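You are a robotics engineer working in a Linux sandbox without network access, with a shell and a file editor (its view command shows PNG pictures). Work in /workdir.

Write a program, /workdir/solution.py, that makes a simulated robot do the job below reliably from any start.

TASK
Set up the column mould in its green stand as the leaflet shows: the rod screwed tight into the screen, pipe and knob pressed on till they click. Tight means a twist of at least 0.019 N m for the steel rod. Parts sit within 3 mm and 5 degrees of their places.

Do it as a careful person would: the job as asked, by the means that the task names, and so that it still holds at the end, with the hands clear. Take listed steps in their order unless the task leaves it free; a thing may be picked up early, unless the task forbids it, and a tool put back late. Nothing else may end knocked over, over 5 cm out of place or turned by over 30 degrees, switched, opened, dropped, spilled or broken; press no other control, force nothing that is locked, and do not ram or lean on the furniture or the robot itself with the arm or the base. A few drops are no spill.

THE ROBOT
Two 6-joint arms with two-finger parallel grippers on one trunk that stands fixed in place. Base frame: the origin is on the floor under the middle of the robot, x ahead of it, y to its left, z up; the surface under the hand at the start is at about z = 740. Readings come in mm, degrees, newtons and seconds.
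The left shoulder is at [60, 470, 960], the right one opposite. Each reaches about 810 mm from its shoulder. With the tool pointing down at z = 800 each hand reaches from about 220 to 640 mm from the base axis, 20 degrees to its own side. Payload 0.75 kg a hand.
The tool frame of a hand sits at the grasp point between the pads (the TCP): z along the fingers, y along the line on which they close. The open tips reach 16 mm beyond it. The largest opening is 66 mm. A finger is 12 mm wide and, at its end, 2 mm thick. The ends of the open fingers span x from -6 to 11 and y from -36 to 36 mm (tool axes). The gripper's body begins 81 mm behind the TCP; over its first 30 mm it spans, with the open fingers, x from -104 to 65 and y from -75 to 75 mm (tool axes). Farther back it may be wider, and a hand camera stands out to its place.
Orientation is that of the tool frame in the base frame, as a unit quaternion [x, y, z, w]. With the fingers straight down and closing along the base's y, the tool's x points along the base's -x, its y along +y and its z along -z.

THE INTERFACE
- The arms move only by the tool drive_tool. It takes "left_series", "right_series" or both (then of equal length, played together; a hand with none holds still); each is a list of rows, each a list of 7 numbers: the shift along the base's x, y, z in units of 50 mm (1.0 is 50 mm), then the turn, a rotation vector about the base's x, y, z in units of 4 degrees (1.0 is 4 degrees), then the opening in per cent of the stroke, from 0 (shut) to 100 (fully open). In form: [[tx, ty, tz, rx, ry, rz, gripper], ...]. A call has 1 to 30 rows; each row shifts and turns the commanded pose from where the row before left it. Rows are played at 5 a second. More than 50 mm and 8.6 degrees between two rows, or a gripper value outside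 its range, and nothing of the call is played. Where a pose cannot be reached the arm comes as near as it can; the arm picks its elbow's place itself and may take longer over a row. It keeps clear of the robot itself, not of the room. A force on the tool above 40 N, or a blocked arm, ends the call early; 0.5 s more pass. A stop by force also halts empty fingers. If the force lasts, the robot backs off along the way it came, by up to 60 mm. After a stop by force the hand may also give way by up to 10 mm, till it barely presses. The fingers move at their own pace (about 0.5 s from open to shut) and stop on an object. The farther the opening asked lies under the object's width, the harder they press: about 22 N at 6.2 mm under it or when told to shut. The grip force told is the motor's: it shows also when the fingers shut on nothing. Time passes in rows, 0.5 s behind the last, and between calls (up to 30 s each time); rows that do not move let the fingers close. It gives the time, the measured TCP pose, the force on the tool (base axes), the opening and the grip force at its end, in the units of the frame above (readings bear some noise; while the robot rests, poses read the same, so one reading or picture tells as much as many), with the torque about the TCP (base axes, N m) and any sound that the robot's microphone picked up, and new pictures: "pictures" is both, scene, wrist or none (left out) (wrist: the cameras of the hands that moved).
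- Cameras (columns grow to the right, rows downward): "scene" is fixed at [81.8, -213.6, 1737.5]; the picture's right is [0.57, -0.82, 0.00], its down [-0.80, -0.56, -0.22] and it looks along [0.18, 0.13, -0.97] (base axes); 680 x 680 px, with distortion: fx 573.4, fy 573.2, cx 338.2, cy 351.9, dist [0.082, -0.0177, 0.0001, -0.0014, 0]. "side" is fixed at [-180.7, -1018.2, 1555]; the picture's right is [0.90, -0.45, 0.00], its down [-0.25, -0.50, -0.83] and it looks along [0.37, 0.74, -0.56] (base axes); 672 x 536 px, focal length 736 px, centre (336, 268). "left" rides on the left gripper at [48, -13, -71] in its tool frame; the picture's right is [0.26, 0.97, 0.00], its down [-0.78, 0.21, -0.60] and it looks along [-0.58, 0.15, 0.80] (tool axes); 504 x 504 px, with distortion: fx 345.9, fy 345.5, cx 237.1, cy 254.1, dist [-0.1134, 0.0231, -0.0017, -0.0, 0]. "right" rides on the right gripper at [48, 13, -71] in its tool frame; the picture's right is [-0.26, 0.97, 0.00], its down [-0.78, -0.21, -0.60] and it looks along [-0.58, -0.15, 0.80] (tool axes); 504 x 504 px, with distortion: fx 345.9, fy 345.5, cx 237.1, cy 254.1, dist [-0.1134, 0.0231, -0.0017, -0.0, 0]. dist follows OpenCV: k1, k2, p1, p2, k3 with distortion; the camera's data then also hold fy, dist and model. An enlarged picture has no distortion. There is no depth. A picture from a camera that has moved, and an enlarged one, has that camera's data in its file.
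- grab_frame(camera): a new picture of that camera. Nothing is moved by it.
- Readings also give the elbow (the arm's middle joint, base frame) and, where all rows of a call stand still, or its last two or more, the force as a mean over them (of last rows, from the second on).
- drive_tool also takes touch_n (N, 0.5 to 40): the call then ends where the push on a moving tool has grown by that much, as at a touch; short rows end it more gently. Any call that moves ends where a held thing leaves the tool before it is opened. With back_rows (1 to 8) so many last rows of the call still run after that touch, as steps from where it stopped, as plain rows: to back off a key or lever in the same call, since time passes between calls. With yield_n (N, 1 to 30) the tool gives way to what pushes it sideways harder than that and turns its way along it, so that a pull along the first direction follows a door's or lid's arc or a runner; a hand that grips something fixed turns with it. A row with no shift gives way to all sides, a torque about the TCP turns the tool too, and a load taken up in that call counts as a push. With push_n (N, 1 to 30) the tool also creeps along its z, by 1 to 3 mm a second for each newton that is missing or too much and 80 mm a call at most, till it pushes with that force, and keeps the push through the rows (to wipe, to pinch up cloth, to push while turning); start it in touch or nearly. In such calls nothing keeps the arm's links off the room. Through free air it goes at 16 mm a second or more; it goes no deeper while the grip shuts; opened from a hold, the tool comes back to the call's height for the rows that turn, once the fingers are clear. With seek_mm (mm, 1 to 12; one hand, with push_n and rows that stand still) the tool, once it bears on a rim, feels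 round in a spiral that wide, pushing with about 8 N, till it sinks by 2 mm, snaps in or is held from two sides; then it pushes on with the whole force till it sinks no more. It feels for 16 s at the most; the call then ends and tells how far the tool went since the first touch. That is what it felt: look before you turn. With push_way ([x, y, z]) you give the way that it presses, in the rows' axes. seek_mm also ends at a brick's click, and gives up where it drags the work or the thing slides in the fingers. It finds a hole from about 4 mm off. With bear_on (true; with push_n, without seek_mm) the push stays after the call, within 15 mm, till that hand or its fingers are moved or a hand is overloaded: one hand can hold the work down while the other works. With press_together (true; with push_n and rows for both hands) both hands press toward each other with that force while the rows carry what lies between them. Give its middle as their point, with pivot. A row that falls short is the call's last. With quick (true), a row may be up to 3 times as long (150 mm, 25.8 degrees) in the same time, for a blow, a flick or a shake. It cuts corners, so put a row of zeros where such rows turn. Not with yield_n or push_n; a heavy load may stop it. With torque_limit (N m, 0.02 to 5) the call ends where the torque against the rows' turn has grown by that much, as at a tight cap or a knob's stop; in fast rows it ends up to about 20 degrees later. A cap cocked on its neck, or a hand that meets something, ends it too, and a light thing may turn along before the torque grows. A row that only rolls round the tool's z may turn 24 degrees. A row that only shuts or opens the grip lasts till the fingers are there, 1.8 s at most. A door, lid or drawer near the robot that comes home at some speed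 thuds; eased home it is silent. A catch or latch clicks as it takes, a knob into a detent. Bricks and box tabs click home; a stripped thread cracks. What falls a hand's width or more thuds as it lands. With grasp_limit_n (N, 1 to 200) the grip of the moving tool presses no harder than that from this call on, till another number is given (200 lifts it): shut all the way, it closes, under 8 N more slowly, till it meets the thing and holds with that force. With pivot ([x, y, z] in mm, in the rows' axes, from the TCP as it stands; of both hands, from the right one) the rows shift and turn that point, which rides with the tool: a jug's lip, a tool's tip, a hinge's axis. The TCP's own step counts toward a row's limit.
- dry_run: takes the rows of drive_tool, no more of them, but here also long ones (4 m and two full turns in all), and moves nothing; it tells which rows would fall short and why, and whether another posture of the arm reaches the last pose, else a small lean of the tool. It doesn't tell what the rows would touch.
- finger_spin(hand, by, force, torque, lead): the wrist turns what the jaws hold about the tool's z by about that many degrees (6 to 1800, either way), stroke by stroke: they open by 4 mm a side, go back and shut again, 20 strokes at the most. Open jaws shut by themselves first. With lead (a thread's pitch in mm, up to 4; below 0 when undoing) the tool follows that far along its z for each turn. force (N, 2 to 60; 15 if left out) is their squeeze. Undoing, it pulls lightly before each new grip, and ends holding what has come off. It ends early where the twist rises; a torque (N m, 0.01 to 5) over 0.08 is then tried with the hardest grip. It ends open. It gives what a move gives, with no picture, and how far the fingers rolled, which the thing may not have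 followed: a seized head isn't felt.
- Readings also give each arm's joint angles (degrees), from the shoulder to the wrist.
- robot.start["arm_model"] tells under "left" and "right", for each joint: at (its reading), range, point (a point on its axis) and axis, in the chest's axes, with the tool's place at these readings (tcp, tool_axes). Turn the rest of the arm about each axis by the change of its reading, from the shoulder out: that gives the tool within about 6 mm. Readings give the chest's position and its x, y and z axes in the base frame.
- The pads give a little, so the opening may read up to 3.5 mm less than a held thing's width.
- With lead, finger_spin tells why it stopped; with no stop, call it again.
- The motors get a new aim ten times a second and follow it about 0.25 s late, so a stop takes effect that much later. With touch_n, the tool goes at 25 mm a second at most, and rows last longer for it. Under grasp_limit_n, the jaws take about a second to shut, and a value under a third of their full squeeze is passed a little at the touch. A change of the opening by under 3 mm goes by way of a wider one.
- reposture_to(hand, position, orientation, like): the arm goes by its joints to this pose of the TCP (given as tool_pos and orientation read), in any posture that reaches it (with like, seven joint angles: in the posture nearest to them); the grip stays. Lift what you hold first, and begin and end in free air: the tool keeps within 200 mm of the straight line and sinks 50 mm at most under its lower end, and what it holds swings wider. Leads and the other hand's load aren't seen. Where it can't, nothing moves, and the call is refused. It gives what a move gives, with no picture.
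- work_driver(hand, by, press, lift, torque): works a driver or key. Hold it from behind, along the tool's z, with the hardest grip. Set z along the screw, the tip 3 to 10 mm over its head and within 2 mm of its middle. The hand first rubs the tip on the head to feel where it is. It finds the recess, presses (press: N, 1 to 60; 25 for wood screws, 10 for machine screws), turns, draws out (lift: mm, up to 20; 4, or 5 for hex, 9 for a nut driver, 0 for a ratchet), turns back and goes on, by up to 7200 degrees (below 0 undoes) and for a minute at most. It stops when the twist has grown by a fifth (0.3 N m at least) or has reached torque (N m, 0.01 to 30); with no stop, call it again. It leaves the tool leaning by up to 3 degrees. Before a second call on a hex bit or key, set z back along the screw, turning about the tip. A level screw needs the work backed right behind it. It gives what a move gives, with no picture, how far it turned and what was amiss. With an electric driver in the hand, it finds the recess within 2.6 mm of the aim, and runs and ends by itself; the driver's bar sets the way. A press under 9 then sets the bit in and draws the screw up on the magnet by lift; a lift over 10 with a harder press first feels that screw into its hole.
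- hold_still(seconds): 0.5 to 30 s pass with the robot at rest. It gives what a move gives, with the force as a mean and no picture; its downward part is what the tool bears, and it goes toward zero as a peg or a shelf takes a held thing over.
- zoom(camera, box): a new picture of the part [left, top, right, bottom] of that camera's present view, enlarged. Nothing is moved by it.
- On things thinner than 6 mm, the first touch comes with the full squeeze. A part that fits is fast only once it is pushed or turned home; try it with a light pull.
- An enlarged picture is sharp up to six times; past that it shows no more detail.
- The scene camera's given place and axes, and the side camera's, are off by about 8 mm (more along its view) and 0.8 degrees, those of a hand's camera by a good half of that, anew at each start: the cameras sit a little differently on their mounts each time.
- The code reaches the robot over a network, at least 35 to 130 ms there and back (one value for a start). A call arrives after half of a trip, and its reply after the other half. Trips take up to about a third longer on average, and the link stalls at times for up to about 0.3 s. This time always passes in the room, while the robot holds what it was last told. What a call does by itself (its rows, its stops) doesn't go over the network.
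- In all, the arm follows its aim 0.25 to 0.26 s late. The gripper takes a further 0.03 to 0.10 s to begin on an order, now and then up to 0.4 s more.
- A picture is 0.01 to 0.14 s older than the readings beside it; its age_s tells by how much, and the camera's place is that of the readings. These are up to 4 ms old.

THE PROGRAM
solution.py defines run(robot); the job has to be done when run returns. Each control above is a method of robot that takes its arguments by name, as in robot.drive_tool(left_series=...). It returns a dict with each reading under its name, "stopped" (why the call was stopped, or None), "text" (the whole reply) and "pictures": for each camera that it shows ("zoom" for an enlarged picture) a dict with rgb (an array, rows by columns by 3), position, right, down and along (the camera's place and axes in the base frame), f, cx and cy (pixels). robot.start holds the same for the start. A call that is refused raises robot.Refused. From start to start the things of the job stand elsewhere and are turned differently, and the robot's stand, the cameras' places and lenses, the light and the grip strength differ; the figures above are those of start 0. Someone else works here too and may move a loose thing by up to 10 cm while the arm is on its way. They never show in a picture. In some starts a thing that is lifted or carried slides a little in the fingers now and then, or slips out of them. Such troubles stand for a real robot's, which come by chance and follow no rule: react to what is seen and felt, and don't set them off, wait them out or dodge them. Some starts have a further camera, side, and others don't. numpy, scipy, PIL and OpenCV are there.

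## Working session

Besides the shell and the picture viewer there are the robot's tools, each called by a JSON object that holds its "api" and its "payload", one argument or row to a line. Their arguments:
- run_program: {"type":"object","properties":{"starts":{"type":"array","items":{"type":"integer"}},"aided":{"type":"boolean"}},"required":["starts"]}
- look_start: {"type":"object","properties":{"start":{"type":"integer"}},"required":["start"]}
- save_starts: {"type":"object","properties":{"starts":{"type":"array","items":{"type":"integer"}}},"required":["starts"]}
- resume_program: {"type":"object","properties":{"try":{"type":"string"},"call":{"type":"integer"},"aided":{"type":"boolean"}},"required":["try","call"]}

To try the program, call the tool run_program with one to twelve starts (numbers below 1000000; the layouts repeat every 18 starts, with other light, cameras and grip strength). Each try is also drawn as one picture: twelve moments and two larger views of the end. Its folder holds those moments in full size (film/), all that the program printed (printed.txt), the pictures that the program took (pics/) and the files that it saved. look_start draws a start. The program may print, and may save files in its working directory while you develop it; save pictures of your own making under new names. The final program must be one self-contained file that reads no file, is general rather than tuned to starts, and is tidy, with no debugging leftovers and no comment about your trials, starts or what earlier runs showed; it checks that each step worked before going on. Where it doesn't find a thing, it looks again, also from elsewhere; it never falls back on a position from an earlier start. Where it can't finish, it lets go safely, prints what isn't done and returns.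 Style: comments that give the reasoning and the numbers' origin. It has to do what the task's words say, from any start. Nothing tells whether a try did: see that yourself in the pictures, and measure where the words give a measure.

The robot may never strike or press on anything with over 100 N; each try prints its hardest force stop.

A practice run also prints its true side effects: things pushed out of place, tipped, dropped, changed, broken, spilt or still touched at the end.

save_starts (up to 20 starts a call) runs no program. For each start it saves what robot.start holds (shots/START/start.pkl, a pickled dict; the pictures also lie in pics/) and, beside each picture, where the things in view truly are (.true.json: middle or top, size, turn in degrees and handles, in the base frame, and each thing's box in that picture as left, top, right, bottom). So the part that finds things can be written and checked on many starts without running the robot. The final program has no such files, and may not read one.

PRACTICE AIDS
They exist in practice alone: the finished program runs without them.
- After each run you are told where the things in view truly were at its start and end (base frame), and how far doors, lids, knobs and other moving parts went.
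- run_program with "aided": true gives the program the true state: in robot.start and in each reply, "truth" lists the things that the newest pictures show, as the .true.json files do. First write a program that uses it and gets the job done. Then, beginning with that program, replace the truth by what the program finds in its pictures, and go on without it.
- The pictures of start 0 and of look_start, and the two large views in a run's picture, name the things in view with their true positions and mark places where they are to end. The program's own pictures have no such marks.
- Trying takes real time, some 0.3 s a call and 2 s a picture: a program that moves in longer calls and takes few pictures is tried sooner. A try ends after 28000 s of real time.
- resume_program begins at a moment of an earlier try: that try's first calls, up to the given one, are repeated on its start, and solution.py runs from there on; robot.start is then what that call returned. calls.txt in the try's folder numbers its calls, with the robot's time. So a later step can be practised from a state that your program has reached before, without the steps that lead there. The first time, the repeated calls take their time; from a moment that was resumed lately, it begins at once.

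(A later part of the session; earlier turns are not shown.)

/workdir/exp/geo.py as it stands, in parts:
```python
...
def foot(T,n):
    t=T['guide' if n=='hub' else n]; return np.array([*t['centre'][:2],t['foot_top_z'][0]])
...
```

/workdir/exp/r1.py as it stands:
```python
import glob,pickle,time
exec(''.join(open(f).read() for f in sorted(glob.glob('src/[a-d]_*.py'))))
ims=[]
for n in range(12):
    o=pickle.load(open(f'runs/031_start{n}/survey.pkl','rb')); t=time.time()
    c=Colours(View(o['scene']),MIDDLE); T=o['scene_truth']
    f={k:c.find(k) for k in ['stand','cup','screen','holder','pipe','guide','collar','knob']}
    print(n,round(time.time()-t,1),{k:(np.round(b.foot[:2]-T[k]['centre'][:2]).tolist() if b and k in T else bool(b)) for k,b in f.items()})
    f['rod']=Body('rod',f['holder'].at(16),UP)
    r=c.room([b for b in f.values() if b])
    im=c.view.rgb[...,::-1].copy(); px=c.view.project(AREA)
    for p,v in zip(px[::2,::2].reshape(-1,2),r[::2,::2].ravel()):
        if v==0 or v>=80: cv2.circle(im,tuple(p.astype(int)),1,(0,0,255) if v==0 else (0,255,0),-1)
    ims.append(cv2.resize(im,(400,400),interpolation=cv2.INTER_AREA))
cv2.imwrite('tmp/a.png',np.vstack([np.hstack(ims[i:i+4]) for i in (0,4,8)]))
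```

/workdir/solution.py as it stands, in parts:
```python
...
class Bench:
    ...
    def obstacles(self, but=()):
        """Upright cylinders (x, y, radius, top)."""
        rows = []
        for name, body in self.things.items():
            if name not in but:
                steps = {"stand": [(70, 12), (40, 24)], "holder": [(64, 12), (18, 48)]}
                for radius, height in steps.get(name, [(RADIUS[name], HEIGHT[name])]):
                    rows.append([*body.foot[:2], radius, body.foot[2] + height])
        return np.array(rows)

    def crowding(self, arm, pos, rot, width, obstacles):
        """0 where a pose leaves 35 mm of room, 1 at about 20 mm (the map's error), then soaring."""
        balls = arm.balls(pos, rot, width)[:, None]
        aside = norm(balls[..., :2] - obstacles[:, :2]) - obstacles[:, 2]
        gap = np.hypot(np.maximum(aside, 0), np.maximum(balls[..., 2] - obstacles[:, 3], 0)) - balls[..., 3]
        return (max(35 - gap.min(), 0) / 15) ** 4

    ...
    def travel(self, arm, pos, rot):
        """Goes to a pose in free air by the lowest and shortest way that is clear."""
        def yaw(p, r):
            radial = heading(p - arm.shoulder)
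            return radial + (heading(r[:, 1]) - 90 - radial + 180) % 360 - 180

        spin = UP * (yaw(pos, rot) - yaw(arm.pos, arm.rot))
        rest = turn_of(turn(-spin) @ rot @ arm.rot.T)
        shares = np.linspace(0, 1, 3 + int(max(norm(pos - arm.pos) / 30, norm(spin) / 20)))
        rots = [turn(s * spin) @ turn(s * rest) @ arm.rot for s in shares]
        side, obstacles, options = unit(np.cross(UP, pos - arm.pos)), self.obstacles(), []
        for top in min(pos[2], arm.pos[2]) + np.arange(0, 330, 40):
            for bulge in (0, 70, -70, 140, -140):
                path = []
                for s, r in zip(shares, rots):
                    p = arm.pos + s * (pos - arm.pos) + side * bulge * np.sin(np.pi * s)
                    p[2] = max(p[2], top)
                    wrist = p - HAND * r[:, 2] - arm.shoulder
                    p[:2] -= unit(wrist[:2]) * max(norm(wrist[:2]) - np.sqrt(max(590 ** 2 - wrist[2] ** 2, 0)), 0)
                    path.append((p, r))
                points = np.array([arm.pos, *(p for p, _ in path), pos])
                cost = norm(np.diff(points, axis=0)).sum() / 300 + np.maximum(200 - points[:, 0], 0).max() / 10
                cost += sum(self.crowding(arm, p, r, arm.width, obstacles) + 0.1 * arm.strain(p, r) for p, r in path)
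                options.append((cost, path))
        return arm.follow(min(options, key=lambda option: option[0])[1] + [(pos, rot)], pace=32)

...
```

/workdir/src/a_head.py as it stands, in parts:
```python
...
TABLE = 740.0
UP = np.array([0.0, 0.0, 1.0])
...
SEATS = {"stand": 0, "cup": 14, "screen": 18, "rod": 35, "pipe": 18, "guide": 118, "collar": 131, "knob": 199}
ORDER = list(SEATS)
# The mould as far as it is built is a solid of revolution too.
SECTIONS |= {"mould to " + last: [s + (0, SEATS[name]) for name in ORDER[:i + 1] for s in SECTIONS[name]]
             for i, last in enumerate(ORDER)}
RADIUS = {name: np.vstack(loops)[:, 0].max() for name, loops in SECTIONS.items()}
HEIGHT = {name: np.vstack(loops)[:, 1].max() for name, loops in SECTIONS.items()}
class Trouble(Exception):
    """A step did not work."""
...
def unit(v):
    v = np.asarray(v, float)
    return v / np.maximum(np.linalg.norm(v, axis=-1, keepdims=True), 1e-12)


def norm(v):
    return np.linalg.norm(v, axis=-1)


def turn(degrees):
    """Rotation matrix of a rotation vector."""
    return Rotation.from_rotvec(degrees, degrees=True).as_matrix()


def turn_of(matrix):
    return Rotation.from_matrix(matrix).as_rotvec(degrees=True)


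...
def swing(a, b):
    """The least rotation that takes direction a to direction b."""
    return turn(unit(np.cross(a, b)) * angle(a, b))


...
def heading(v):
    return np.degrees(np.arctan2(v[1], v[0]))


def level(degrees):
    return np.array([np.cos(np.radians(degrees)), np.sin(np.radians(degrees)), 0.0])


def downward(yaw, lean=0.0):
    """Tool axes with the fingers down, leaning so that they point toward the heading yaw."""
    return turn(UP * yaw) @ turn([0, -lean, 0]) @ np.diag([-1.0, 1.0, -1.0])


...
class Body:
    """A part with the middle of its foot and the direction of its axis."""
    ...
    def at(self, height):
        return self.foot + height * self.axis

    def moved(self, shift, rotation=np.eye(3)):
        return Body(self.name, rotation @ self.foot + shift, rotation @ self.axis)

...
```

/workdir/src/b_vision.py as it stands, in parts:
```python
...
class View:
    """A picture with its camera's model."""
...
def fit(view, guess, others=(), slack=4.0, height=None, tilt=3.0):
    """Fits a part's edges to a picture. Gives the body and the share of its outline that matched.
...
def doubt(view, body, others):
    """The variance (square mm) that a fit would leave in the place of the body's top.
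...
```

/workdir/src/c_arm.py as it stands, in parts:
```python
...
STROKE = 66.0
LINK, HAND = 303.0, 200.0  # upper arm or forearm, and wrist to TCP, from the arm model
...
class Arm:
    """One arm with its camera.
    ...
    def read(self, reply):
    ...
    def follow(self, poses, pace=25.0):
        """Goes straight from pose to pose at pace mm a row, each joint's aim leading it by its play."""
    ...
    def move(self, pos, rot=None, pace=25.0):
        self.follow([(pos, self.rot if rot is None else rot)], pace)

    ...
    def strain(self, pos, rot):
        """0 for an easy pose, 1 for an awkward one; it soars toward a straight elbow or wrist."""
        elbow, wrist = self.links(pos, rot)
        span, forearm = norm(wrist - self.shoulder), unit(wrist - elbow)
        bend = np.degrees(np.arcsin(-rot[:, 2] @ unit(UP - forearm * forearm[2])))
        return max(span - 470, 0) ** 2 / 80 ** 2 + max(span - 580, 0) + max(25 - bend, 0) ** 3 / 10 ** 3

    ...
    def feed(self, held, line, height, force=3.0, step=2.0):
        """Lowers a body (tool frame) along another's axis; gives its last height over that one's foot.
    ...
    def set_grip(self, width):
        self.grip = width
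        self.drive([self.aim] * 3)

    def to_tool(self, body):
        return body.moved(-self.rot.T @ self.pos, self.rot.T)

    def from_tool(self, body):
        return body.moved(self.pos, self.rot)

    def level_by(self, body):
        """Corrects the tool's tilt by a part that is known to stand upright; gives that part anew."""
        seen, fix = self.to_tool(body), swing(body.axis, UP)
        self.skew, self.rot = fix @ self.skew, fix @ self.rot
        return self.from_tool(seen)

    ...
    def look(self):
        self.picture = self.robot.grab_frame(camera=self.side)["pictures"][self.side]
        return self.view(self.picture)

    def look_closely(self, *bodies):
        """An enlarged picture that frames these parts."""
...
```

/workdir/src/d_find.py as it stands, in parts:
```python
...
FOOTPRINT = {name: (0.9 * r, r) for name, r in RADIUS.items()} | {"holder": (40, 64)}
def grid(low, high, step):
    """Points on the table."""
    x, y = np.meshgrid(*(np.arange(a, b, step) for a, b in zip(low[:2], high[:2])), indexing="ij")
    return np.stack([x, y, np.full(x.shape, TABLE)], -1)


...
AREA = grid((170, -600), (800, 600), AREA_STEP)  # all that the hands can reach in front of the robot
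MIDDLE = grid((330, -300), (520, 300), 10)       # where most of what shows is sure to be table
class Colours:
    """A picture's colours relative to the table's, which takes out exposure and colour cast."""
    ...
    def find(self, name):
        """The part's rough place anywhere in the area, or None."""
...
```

View /workdir/tmp/a.png

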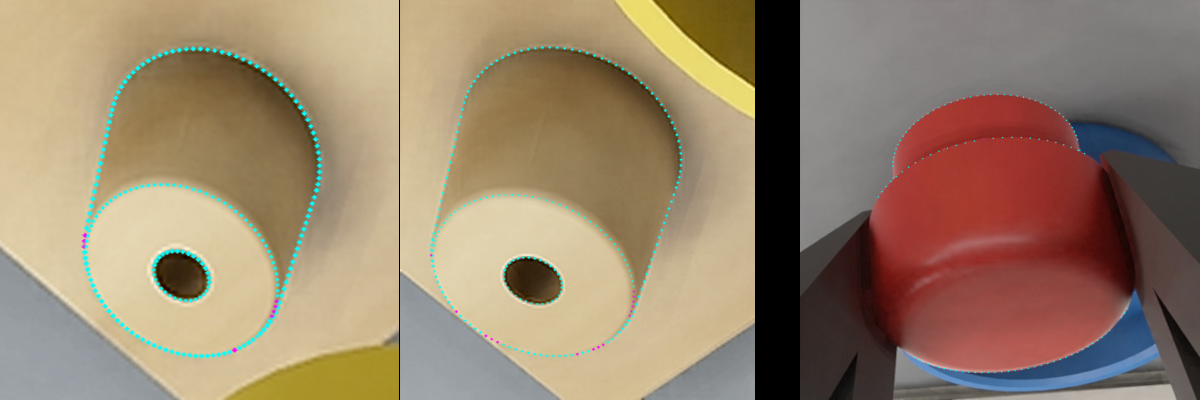

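```bash
cd /workdir && sed -i "s/if b else None) for k,b in f.items()})/if b and k in T else bool(b)) for k,b in f.items()})/" exp/r1.py && python3 exp/r1.py | cut -c1-230
```

```text
0 3.6 {'stand': [11.0, -2.0], 'cup': [12.0, -3.0], 'screen': [14.0, -4.0], 'holder': [16.0, -4.0], 'pipe': [12.0, -4.0], 'guide': [14.0, -4.0], 'collar': [13.0, -5.0], 'knob': [12.0, -4.0]}
1 3.8 {'stand': [20.0, 13.0], 'cup': [20.0, 7.0], 'screen': [18.0, 10.0], 'holder': [23.0, 13.0], 'pipe': [16.0, 10.0], 'guide': [26.0, 12.0], 'collar': [24.0, 12.0], 'knob': [26.0, 15.0]}
2 3.5 {'stand': [-3.0, 6.0], 'cup': [-4.0, 5.0], 'screen': [-3.0, 11.0], 'holder': [-1.0, 6.0], 'pipe': [-2.0, 2.0], 'guide': [-2.0, 7.0], 'collar': [-2.0, 6.0], 'knob': [-1.0, 10.0]}
3 3.1 {'stand': [-6.0, 2.0], 'cup': [-9.0, 1.0], 'screen': [-6.0, -1.0], 'holder': True, 'pipe': [-10.0, 3.0], 'guide': [-4.0, 3.0], 'collar': [-8.0, 1.0], 'knob': [-5.0, 0.0]}
4 3.2 {'stand': [-25.0, -5.0], 'cup': [-23.0, -7.0], 'screen': [-18.0, -4.0], 'holder': True, 'pipe': [-23.0, -7.0], 'guide': [-22.0, -3.0], 'collar': [-25.0, -7.0], 'knob': [-21.0, -7.0]}
5 3.1 {'stand': [16.0, 6.0], 'cup': [17.0, 3.0], 'screen': [20.0, 4.0], 'holder': [20.0, 2.0], 'pipe': [16.0, 2.0], 'guide': [17.0, 2.0], 'collar': [15.0, 4.0], 'knob': [17.0, 4.0]}
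6 3.3 {'stand': [2.0, -9.0], 'cup': [7.0, -10.0], 'screen': [6.0, -10.0], 'holder': True, 'pipe': [3.0, -12.0], 'guide': [9.0, -8.0], 'collar': [2.0, -12.0], 'knob': [6.0, -8.0]}
7 3.1 {'stand': [9.0, -12.0], 'cup': [8.0, -14.0], 'screen': [7.0, -14.0], 'holder': True, 'pipe': [11.0, -14.0], 'guide': [9.0, -17.0], 'collar': [10.0, -11.0], 'knob': [8.0, -15.0]}
8 3.0 {'stand': [21.0, 15.0], 'cup': [28.0, 17.0], 'screen': [24.0, 18.0], 'holder': [29.0, 10.0], 'pipe': [28.0, 12.0], 'guide': [28.0, 5.0], 'collar': [24.0, 25.0], 'knob': [24.0, 8.0]}
9 3.4 {'stand': [-14.0, 10.0], 'cup': [-15.0, 12.0], 'screen': [-16.0, 16.0], 'holder': [-19.0, 9.0], 'pipe': [-17.0, 10.0], 'guide': [-18.0, 16.0], 'collar': [-10.0, 9.0], 'knob': [-18.0, 15.0]}
10 3.3 {'stand': [1.0, -6.0], 'cup': [1.0, 2.0], 'screen': [-2.0, -2.0], 'holder': [-1.0, 2.0], 'pipe': [1.0, -1.0], 'guide': [-4.0, 1.0], 'collar': [-4.0, -4.0], 'knob': [0.0, 0.0]}
11 3.4 {'stand': [-24.0, -12.0], 'cup': [-22.0, -8.0], 'screen': [-18.0, -5.0], 'holder': [-22.0, -5.0], 'pipe': [-26.0, -13.0], 'guide': [-24.0, -9.0], 'collar': [-24.0, -18.0], 'knob': [-20.0, -6.0]}
```

View /workdir/tmp/a.png

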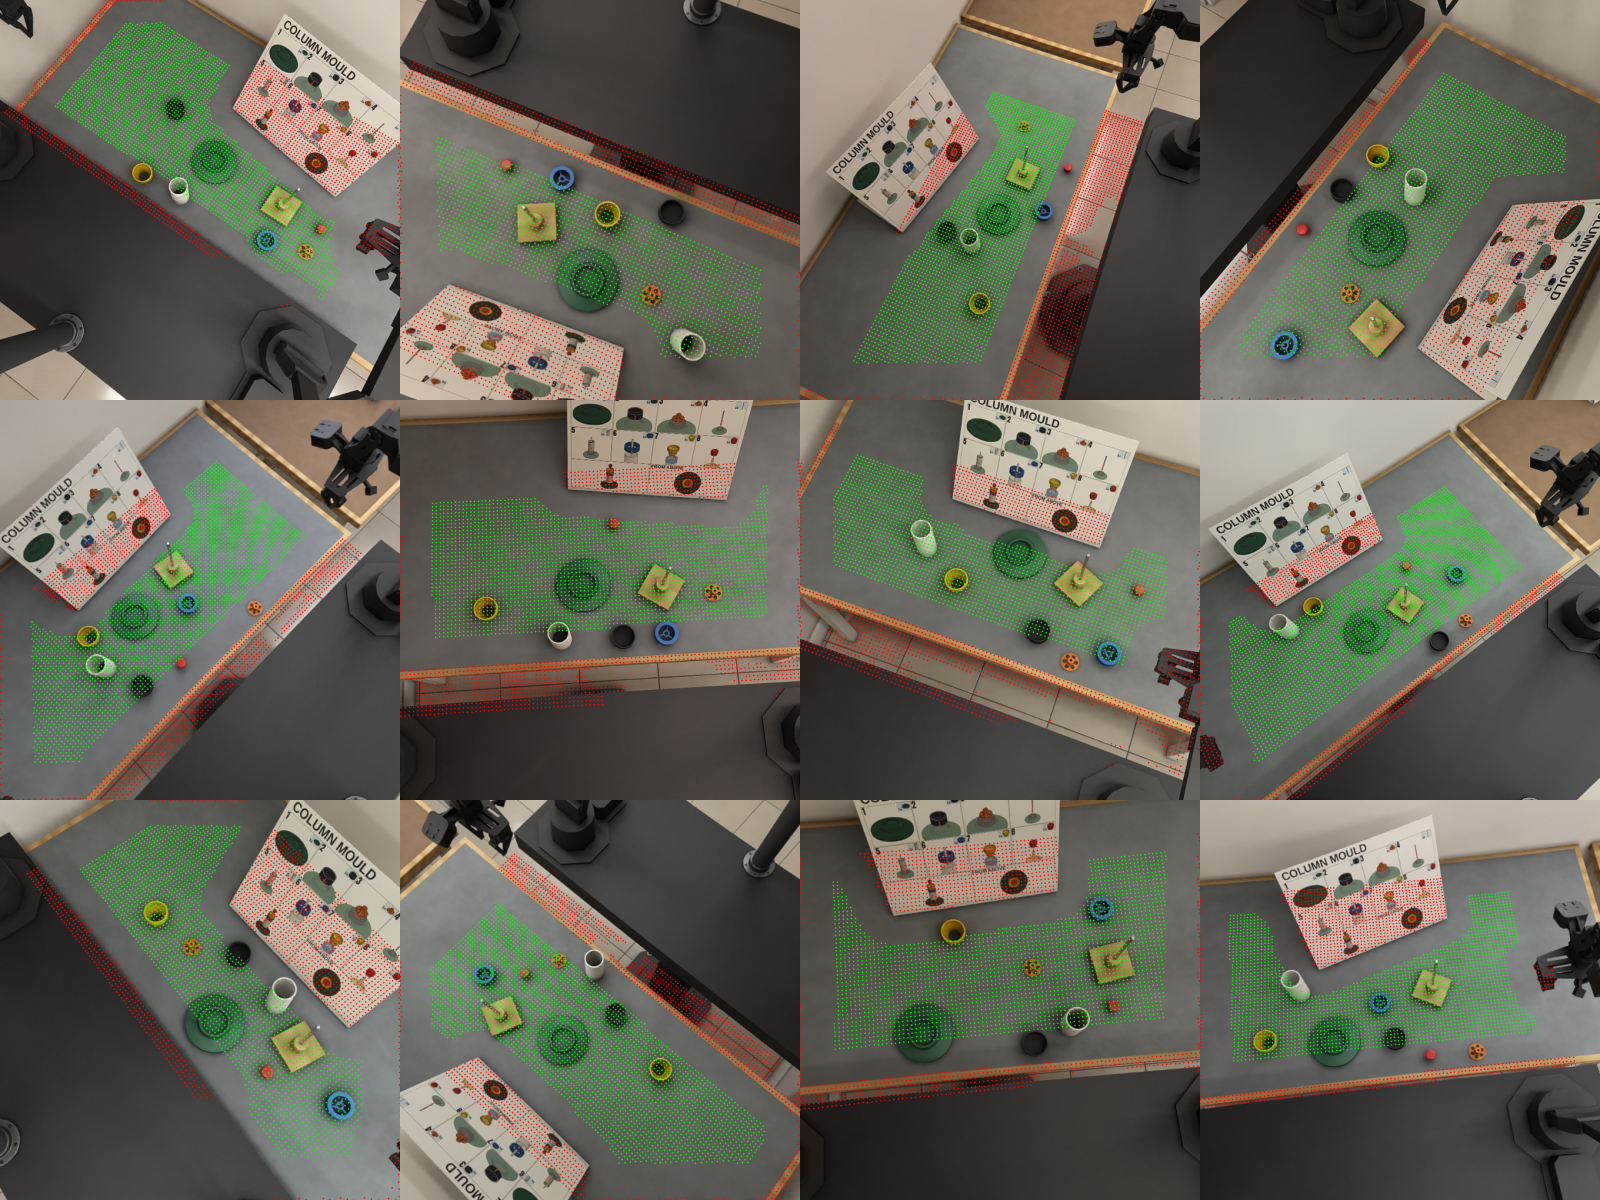

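```bash
cd /workdir && cat > src/e_work.py <<'E'


# ---------------------------------------------------------------- handling

PINCH = np.array([3.0, 0.0, 11.0])       # where the pads bear, in the tool frame
OVERVIEW = np.array([-22.0, 0.0, 90.0])  # likewise a point that the camera sees with room all round
# For each part: the height over its foot at which it is pinched, and its width there.
GRIPS = {"stand": (21, 8), "cup": (18, 58.6), "screen": (15, 14), "rod": (155, 8), "pipe": (97, 52),
         "guide": (11, 58.6), "collar": (32, 59), "knob": (14, 28)}
# How far the hand may lean: beyond 50 degrees its camera meets the table. With the screen the
# fingers must fit in the cup, and with the pipe the palm must pass by the rod.
LEANS = dict.fromkeys(GRIPS, range(0, 51, 5)) | {"screen": range(0, 31, 5), "rod": range(0, 21, 5),
                                                 "pipe": range(25, 51, 5)}
GOOD_MATCH = 0.5  # least share of a fitted outline that must lie on edges


def opening(name):
    return min(STROKE, GRIPS[name][1] + 26)


def measure(view, guess, others=(), **freedom):
    body, share = fit(view, guess, others, **freedom)
    if share < GOOD_MATCH:
        raise Trouble(f"the {guess.name} is not seen where it should be")
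    return body


class Bench:
    """Both arms, and a rough map of what stands on the table."""

    def __init__(self, robot):
        self.robot = robot
        self.arms = self.left, self.right = Arm(robot, "left"), Arm(robot, "right")
        self.things = {}
        self.built = ["stand"]
        self.bias = np.zeros(3)  # what the scene camera's places are off by
        self.room = None

    # ---- the map

    def park(self, bearing=0):
        """Takes both hands to the sides, from where they hide nothing from the scene camera."""
        for arm in self.arms:
            pos = arm.shoulder + 260 * level(arm.sign * bearing) + 80 * UP
            if norm(arm.pos - pos) > 30:
                rot = downward(arm.sign * bearing)
                self.travel(arm, pos, arm.upright(rot) if arm.load else rot)

    def survey(self, wanted):
        """Renews the map. If the wanted thing does not show, the hands move and look too."""
        wanted = "holder" if wanted == "rod" else wanted
        held = [arm.load.name for arm in self.arms if arm.load]
        for bearing in (0, 45, -30):
            self.park(bearing)
            scene = Colours(View(self.robot.grab_frame(camera="scene")["pictures"]["scene"]), MIDDLE)
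            seen = {name: scene.find(name) for name in ["holder", *ORDER]
                    if name not in ["rod", *self.built[1:], *held]}
            seen = {name: body for name, body in seen.items() if body}
            self.things |= {name: body.moved(self.bias) for name, body in seen.items()}
            self.room = scene.room(seen.values())
            for arm in self.arms:
                if wanted not in seen and (body := Colours(arm.look(), MIDDLE).find(wanted)):
                    self.things[wanted] = seen[wanted] = body
            if "holder" in seen and "rod" not in self.built + held:
                self.things["rod"] = Body("rod", self.things["holder"].at(16), UP)
            if wanted in seen:
                return
        raise Trouble(f"the {wanted} is not to be found")

    def mould(self):
        return Body("mould to " + self.built[-1], self.things["stand"].foot, UP)

    def parts(self, mould):
        return {name: Body(name, mould.at(SEATS[name]), mould.axis) for name in self.built}

    def obstacles(self, but=()):
        """Upright cylinders (x, y, radius, top)."""
        rows = [(0, 0, 0, 0)]
        steps = {"stand": [(70, 12), (40, 24)], "holder": [(64, 16), (18, 48)]}
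        for name, body in (self.things | (self.parts(self.mould()) if "stand" in self.things else {})).items():
            if name not in but:
                rows += [(*body.foot[:2], radius, body.foot[2] + height)
                         for radius, height in steps.get(name, [(RADIUS[name], HEIGHT[name])])]
        return np.array(rows)

    def free_places(self, name, count=8):
        """Places where a part can stand well away from all else, the roomiest and nearest first."""
        places, room = (AREA + self.bias).reshape(-1, 3), self.room.ravel() - RADIUS[name]
        gap = np.min([norm((places - body.foot)[:, :2]) - FOOTPRINT[body.name][1]
                      for other, body in self.things.items() if other != name], 0) - RADIUS[name]
        return places, 3 * (np.maximum(50 - room, 0) / 20) ** 2 + (np.maximum(130 - gap, 0) / 60) ** 4

    # ---- moving about

    def crowding(self, arm, pos, rot, width, obstacles):
        """0 where a pose leaves 35 mm of room, 1 at about 20 mm (the map's error), then soaring."""
        balls = arm.balls(pos, rot, width)[:, None]
        aside = norm(balls[..., :2] - obstacles[:, :2]) - obstacles[:, 2]
        gap = np.hypot(np.maximum(aside, 0), np.maximum(balls[..., 2] - obstacles[:, 3], 0)) - balls[..., 3]
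        return (max(35 - gap.min(), 0) / 15) ** 4

    def stance(self, arm, body, lean, rise, but=()):
        """The cost and tool axes of the best yaw for pinching a part and rising with it."""
        radial, obstacles, options = heading(body.foot - arm.shoulder), self.obstacles([body.name, *but]), []
        for yaw in range(-105, 106, 15):
            rot = downward(radial + yaw, lean)
            pos = body.at(GRIPS[body.name][0]) - rot @ PINCH
            cost = arm.strain(pos, rot) + 0.5 * arm.strain(pos + UP * rise, rot) + (yaw / 120) ** 2 + (lean / 40) ** 2
            cost += self.crowding(arm, pos, rot, opening(body.name), obstacles)
            cost += self.crowding(arm, body.at(HEIGHT[body.name]) - rot @ OVERVIEW, rot, STROKE, obstacles)
            options.append((cost, rot))
        return min(options, key=lambda option: option[0])

    def plan(self, start, goal, rise, but=(), arms=None):
        """The cost, arm and tool axes at both ends of the best way to carry a part."""
        options = []
        for arm in arms or self.arms:
            for lean in LEANS[start.name]:
                there, back = self.stance(arm, start, lean, 50), self.stance(arm, goal, lean, rise, but)
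                options.append((there[0] + back[0], arm, there[1], back[1]))
        return min(options, key=lambda option: option[0])

    def travel(self, arm, pos, rot):
        """Goes to a pose in free air by the lowest and shortest way that is clear."""
        def yaw(p, r):
            radial = heading(p - arm.shoulder)
            return radial + (heading(r[:, 1]) - 90 - radial + 180) % 360 - 180

        spin = UP * (yaw(pos, rot) - yaw(arm.pos, arm.rot))
        rest = turn_of(turn(-spin) @ rot @ arm.rot.T)
        shares = np.linspace(0, 1, 3 + int(max(norm(pos - arm.pos) / 30, norm(spin) / 20)))
        rots = [turn(s * spin) @ turn(s * rest) @ arm.rot for s in shares]
        side, obstacles, options = unit(np.cross(UP, pos - arm.pos)), self.obstacles(), []
        for top in min(pos[2], arm.pos[2]) + np.arange(0, 330, 40):
            for bulge in (0, 70, -70, 140, -140):
                path = []
                for s, r in zip(shares, rots):
                    p = arm.pos + s * (pos - arm.pos) + side * bulge * np.sin(np.pi * s)
                    p[2] = max(p[2], top)
                    wrist = p - HAND * r[:, 2] - arm.shoulder
                    p[:2] -= unit(wrist[:2]) * max(norm(wrist[:2]) - np.sqrt(max(590 ** 2 - wrist[2] ** 2, 0)), 0)
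                    path.append((p, r))
                points = np.array([arm.pos, *(p for p, _ in path), pos])
                cost = norm(np.diff(points, axis=0)).sum() / 300 + np.maximum(200 - points[:, 0], 0).max() / 10
                cost += sum(self.crowding(arm, p, r, arm.width, obstacles) + 0.1 * arm.strain(p, r) for p, r in path)
                options.append((cost, path))
        arm.follow(min(options, key=lambda option: option[0])[1] + [(pos, rot)], pace=32)

    def viewpoint(self, arm, pos, rot, body):
        """The place near pos from which the camera best sees a body past fingers and load.

        The way back to pos adds an error of about 3 % of its length, as the tool's yaw is off too.
        """
        options, obstacles = [], self.obstacles(self.built)
        for back in (0, 25, -25, 50, -50, 80, 110):
            for aside in (0, 45, -45):
                p = pos + back * unit(np.cross(UP, rot[:, 1])) + aside * rot[:, 1]
                cost = doubt(arm.view(arm.picture, (p, rot)), body, [arm.load.moved(p, rot)] if arm.load else [])
                cost += (0.03 * norm(p - pos)) ** 2 + self.crowding(arm, p, rot, arm.width, obstacles)
                options.append((cost + 0.3 * arm.strain(p, rot), p))
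        return min(options, key=lambda option: option[0])[1]

    # ---- looking with a hand

    def sight(self, arm, name):
        """Finds a thing anew round its place on the map, as someone may have moved it by 10 cm."""
        view, place = arm.look(), self.things[name].foot
        near, others = grid(place - 130, place + 130, 4), [arm.from_tool(arm.load)] if arm.load else []
        guesses = [body for body, _ in Colours(view, near).spot(name, near)]
        if name == "stand":  # a load may hide its colour, but nothing else has its shape
            guesses = [self.mould().moved(body.foot - place) for body in [self.things[name], *guesses]]
        best, least = None, GOOD_MATCH
        for guess in guesses:
            body, share = fit(view, guess, others, slack=20, height=15)
            if share > least:
                best, least = body, share
            if share > 0.8:
                break
        if not best:
            raise Trouble(f"the {name} is not seen near its place")
        best = arm.level_by(best)
        self.things[name] = Body(name, np.r_[best.foot[:2], TABLE], UP)
        return best

    def overlook(self, arm, body, rot):
        """Takes the open hand to where it has a part in full view."""
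        arm.grip = STROKE
        self.travel(arm, body.at(HEIGHT[body.name]) - rot @ OVERVIEW, rot)

    def check_load(self, arm, view):
        """Measures how the load lies in the fingers: it may have slid, or swung about the pinch."""
        name, pinch, best, least = arm.load.name, arm.pos + arm.rot @ PINCH, None, GOOD_MATCH
        if arm.width < GRIPS[name][1] - 6:
            raise Trouble(f"the {name} slipped out of the fingers")
        for degrees in (0, 7, -7, 15, -15):
            rot = turn(degrees * arm.rot[:, 1])
            body, share = fit(view, arm.from_tool(arm.load).moved(pinch - rot @ pinch, rot), slack=8, tilt=4)
            if share > least:
                best, least = body, share
            if share > 0.75:
                break
        if not best:
            raise Trouble(f"the {name} is not seen in the fingers")
        arm.load = arm.to_tool(best)

    # ---- taking and leaving

    def pinch(self, arm, body, height, aside=0.0):
        """Feeds the open fingers down to that height on a part, and shuts them."""
        jaws = Body(body.name, PINCH + [0, aside, 0], arm.rot.T @ body.axis)
        if arm.feed(jaws, body, height, step=4) > height + 4:
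            raise Trouble(f"the fingers met something above the {body.name}")
        arm.set_grip(0)
        if abs(arm.width + 1.5 - GRIPS[body.name][1]) > 4.5:  # the pads give by up to 3.5 mm
            raise Trouble(f"the fingers missed the {body.name}")

    def grasp(self, arm, body, others=(), aside=0.0):
        """Comes down on a part that has been sighted, looks again and pinches it."""
        arm.grip = opening(body.name)
        arm.move(body.at(HEIGHT[body.name] + 18) - arm.stance @ (PINCH + [0, aside, 0]), arm.stance, pace=15)
        body = measure(arm.look_closely(body), body, others, slack=8)
        self.pinch(arm, body, GRIPS[body.name][0], aside)
        return body

    def pick(self, arm, name, rot):
        self.overlook(arm, self.things[name], rot)
        if name == "rod":
            others = [self.sight(arm, "holder")]
            body = measure(arm.view(arm.picture), Body(name, others[0].at(16), UP), others, slack=10)
        else:
            others, body = [], self.sight(arm, name)
        arm.load = arm.to_tool(self.grasp(arm, body, others))
        del self.things[name]
        arm.move(arm.pos + UP * (50 if name == "rod" else 25), pace=8)
        self.check_load(arm, arm.look_closely(arm.from_tool(arm.load)))

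    def release(self, arm, gap=12):
        """Stops pressing and opens by the gap."""
        arm.move(arm.pos)
        arm.set_grip(min(STROKE, arm.width + gap))
        arm.load = None

    def put(self, arm, place, rot):
        """Stands the load on the table."""
        spot = Body(arm.load.name, place, UP)
        self.travel(arm, *arm.holding_at(spot.at(25), rot))
        self.check_load(arm, arm.look_closely(arm.from_tool(arm.load)))
        arm.feed(arm.load, spot, -25, force=2, step=4)
        self.release(arm, gap=26)
        self.things[spot.name] = spot
        arm.move(arm.pos + UP * 50, pace=10)
E
python3 - <<'E'
def sub(path, old, new, count=1):
    s=open(path).read()
    assert old in s, (path, old)
    open(path,'w').write(s.replace(old,new,count))
C='/workdir/src/c_arm.py'
sub(C,'''    def level_by(self''','''    def upright(self, rot):
        """The tool axes nearest to rot at which the load is upright."""
        return swing(rot @ self.load.axis, UP) @ rot

    def holding_at(self, point, rot):
        """The pose, near the axes rot, at which the load stands upright on a point."""
        rot = self.upright(rot)
        return point - rot @ self.load.foot, rot

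    def level_by(self''')
E
```

```text
(no output)
```

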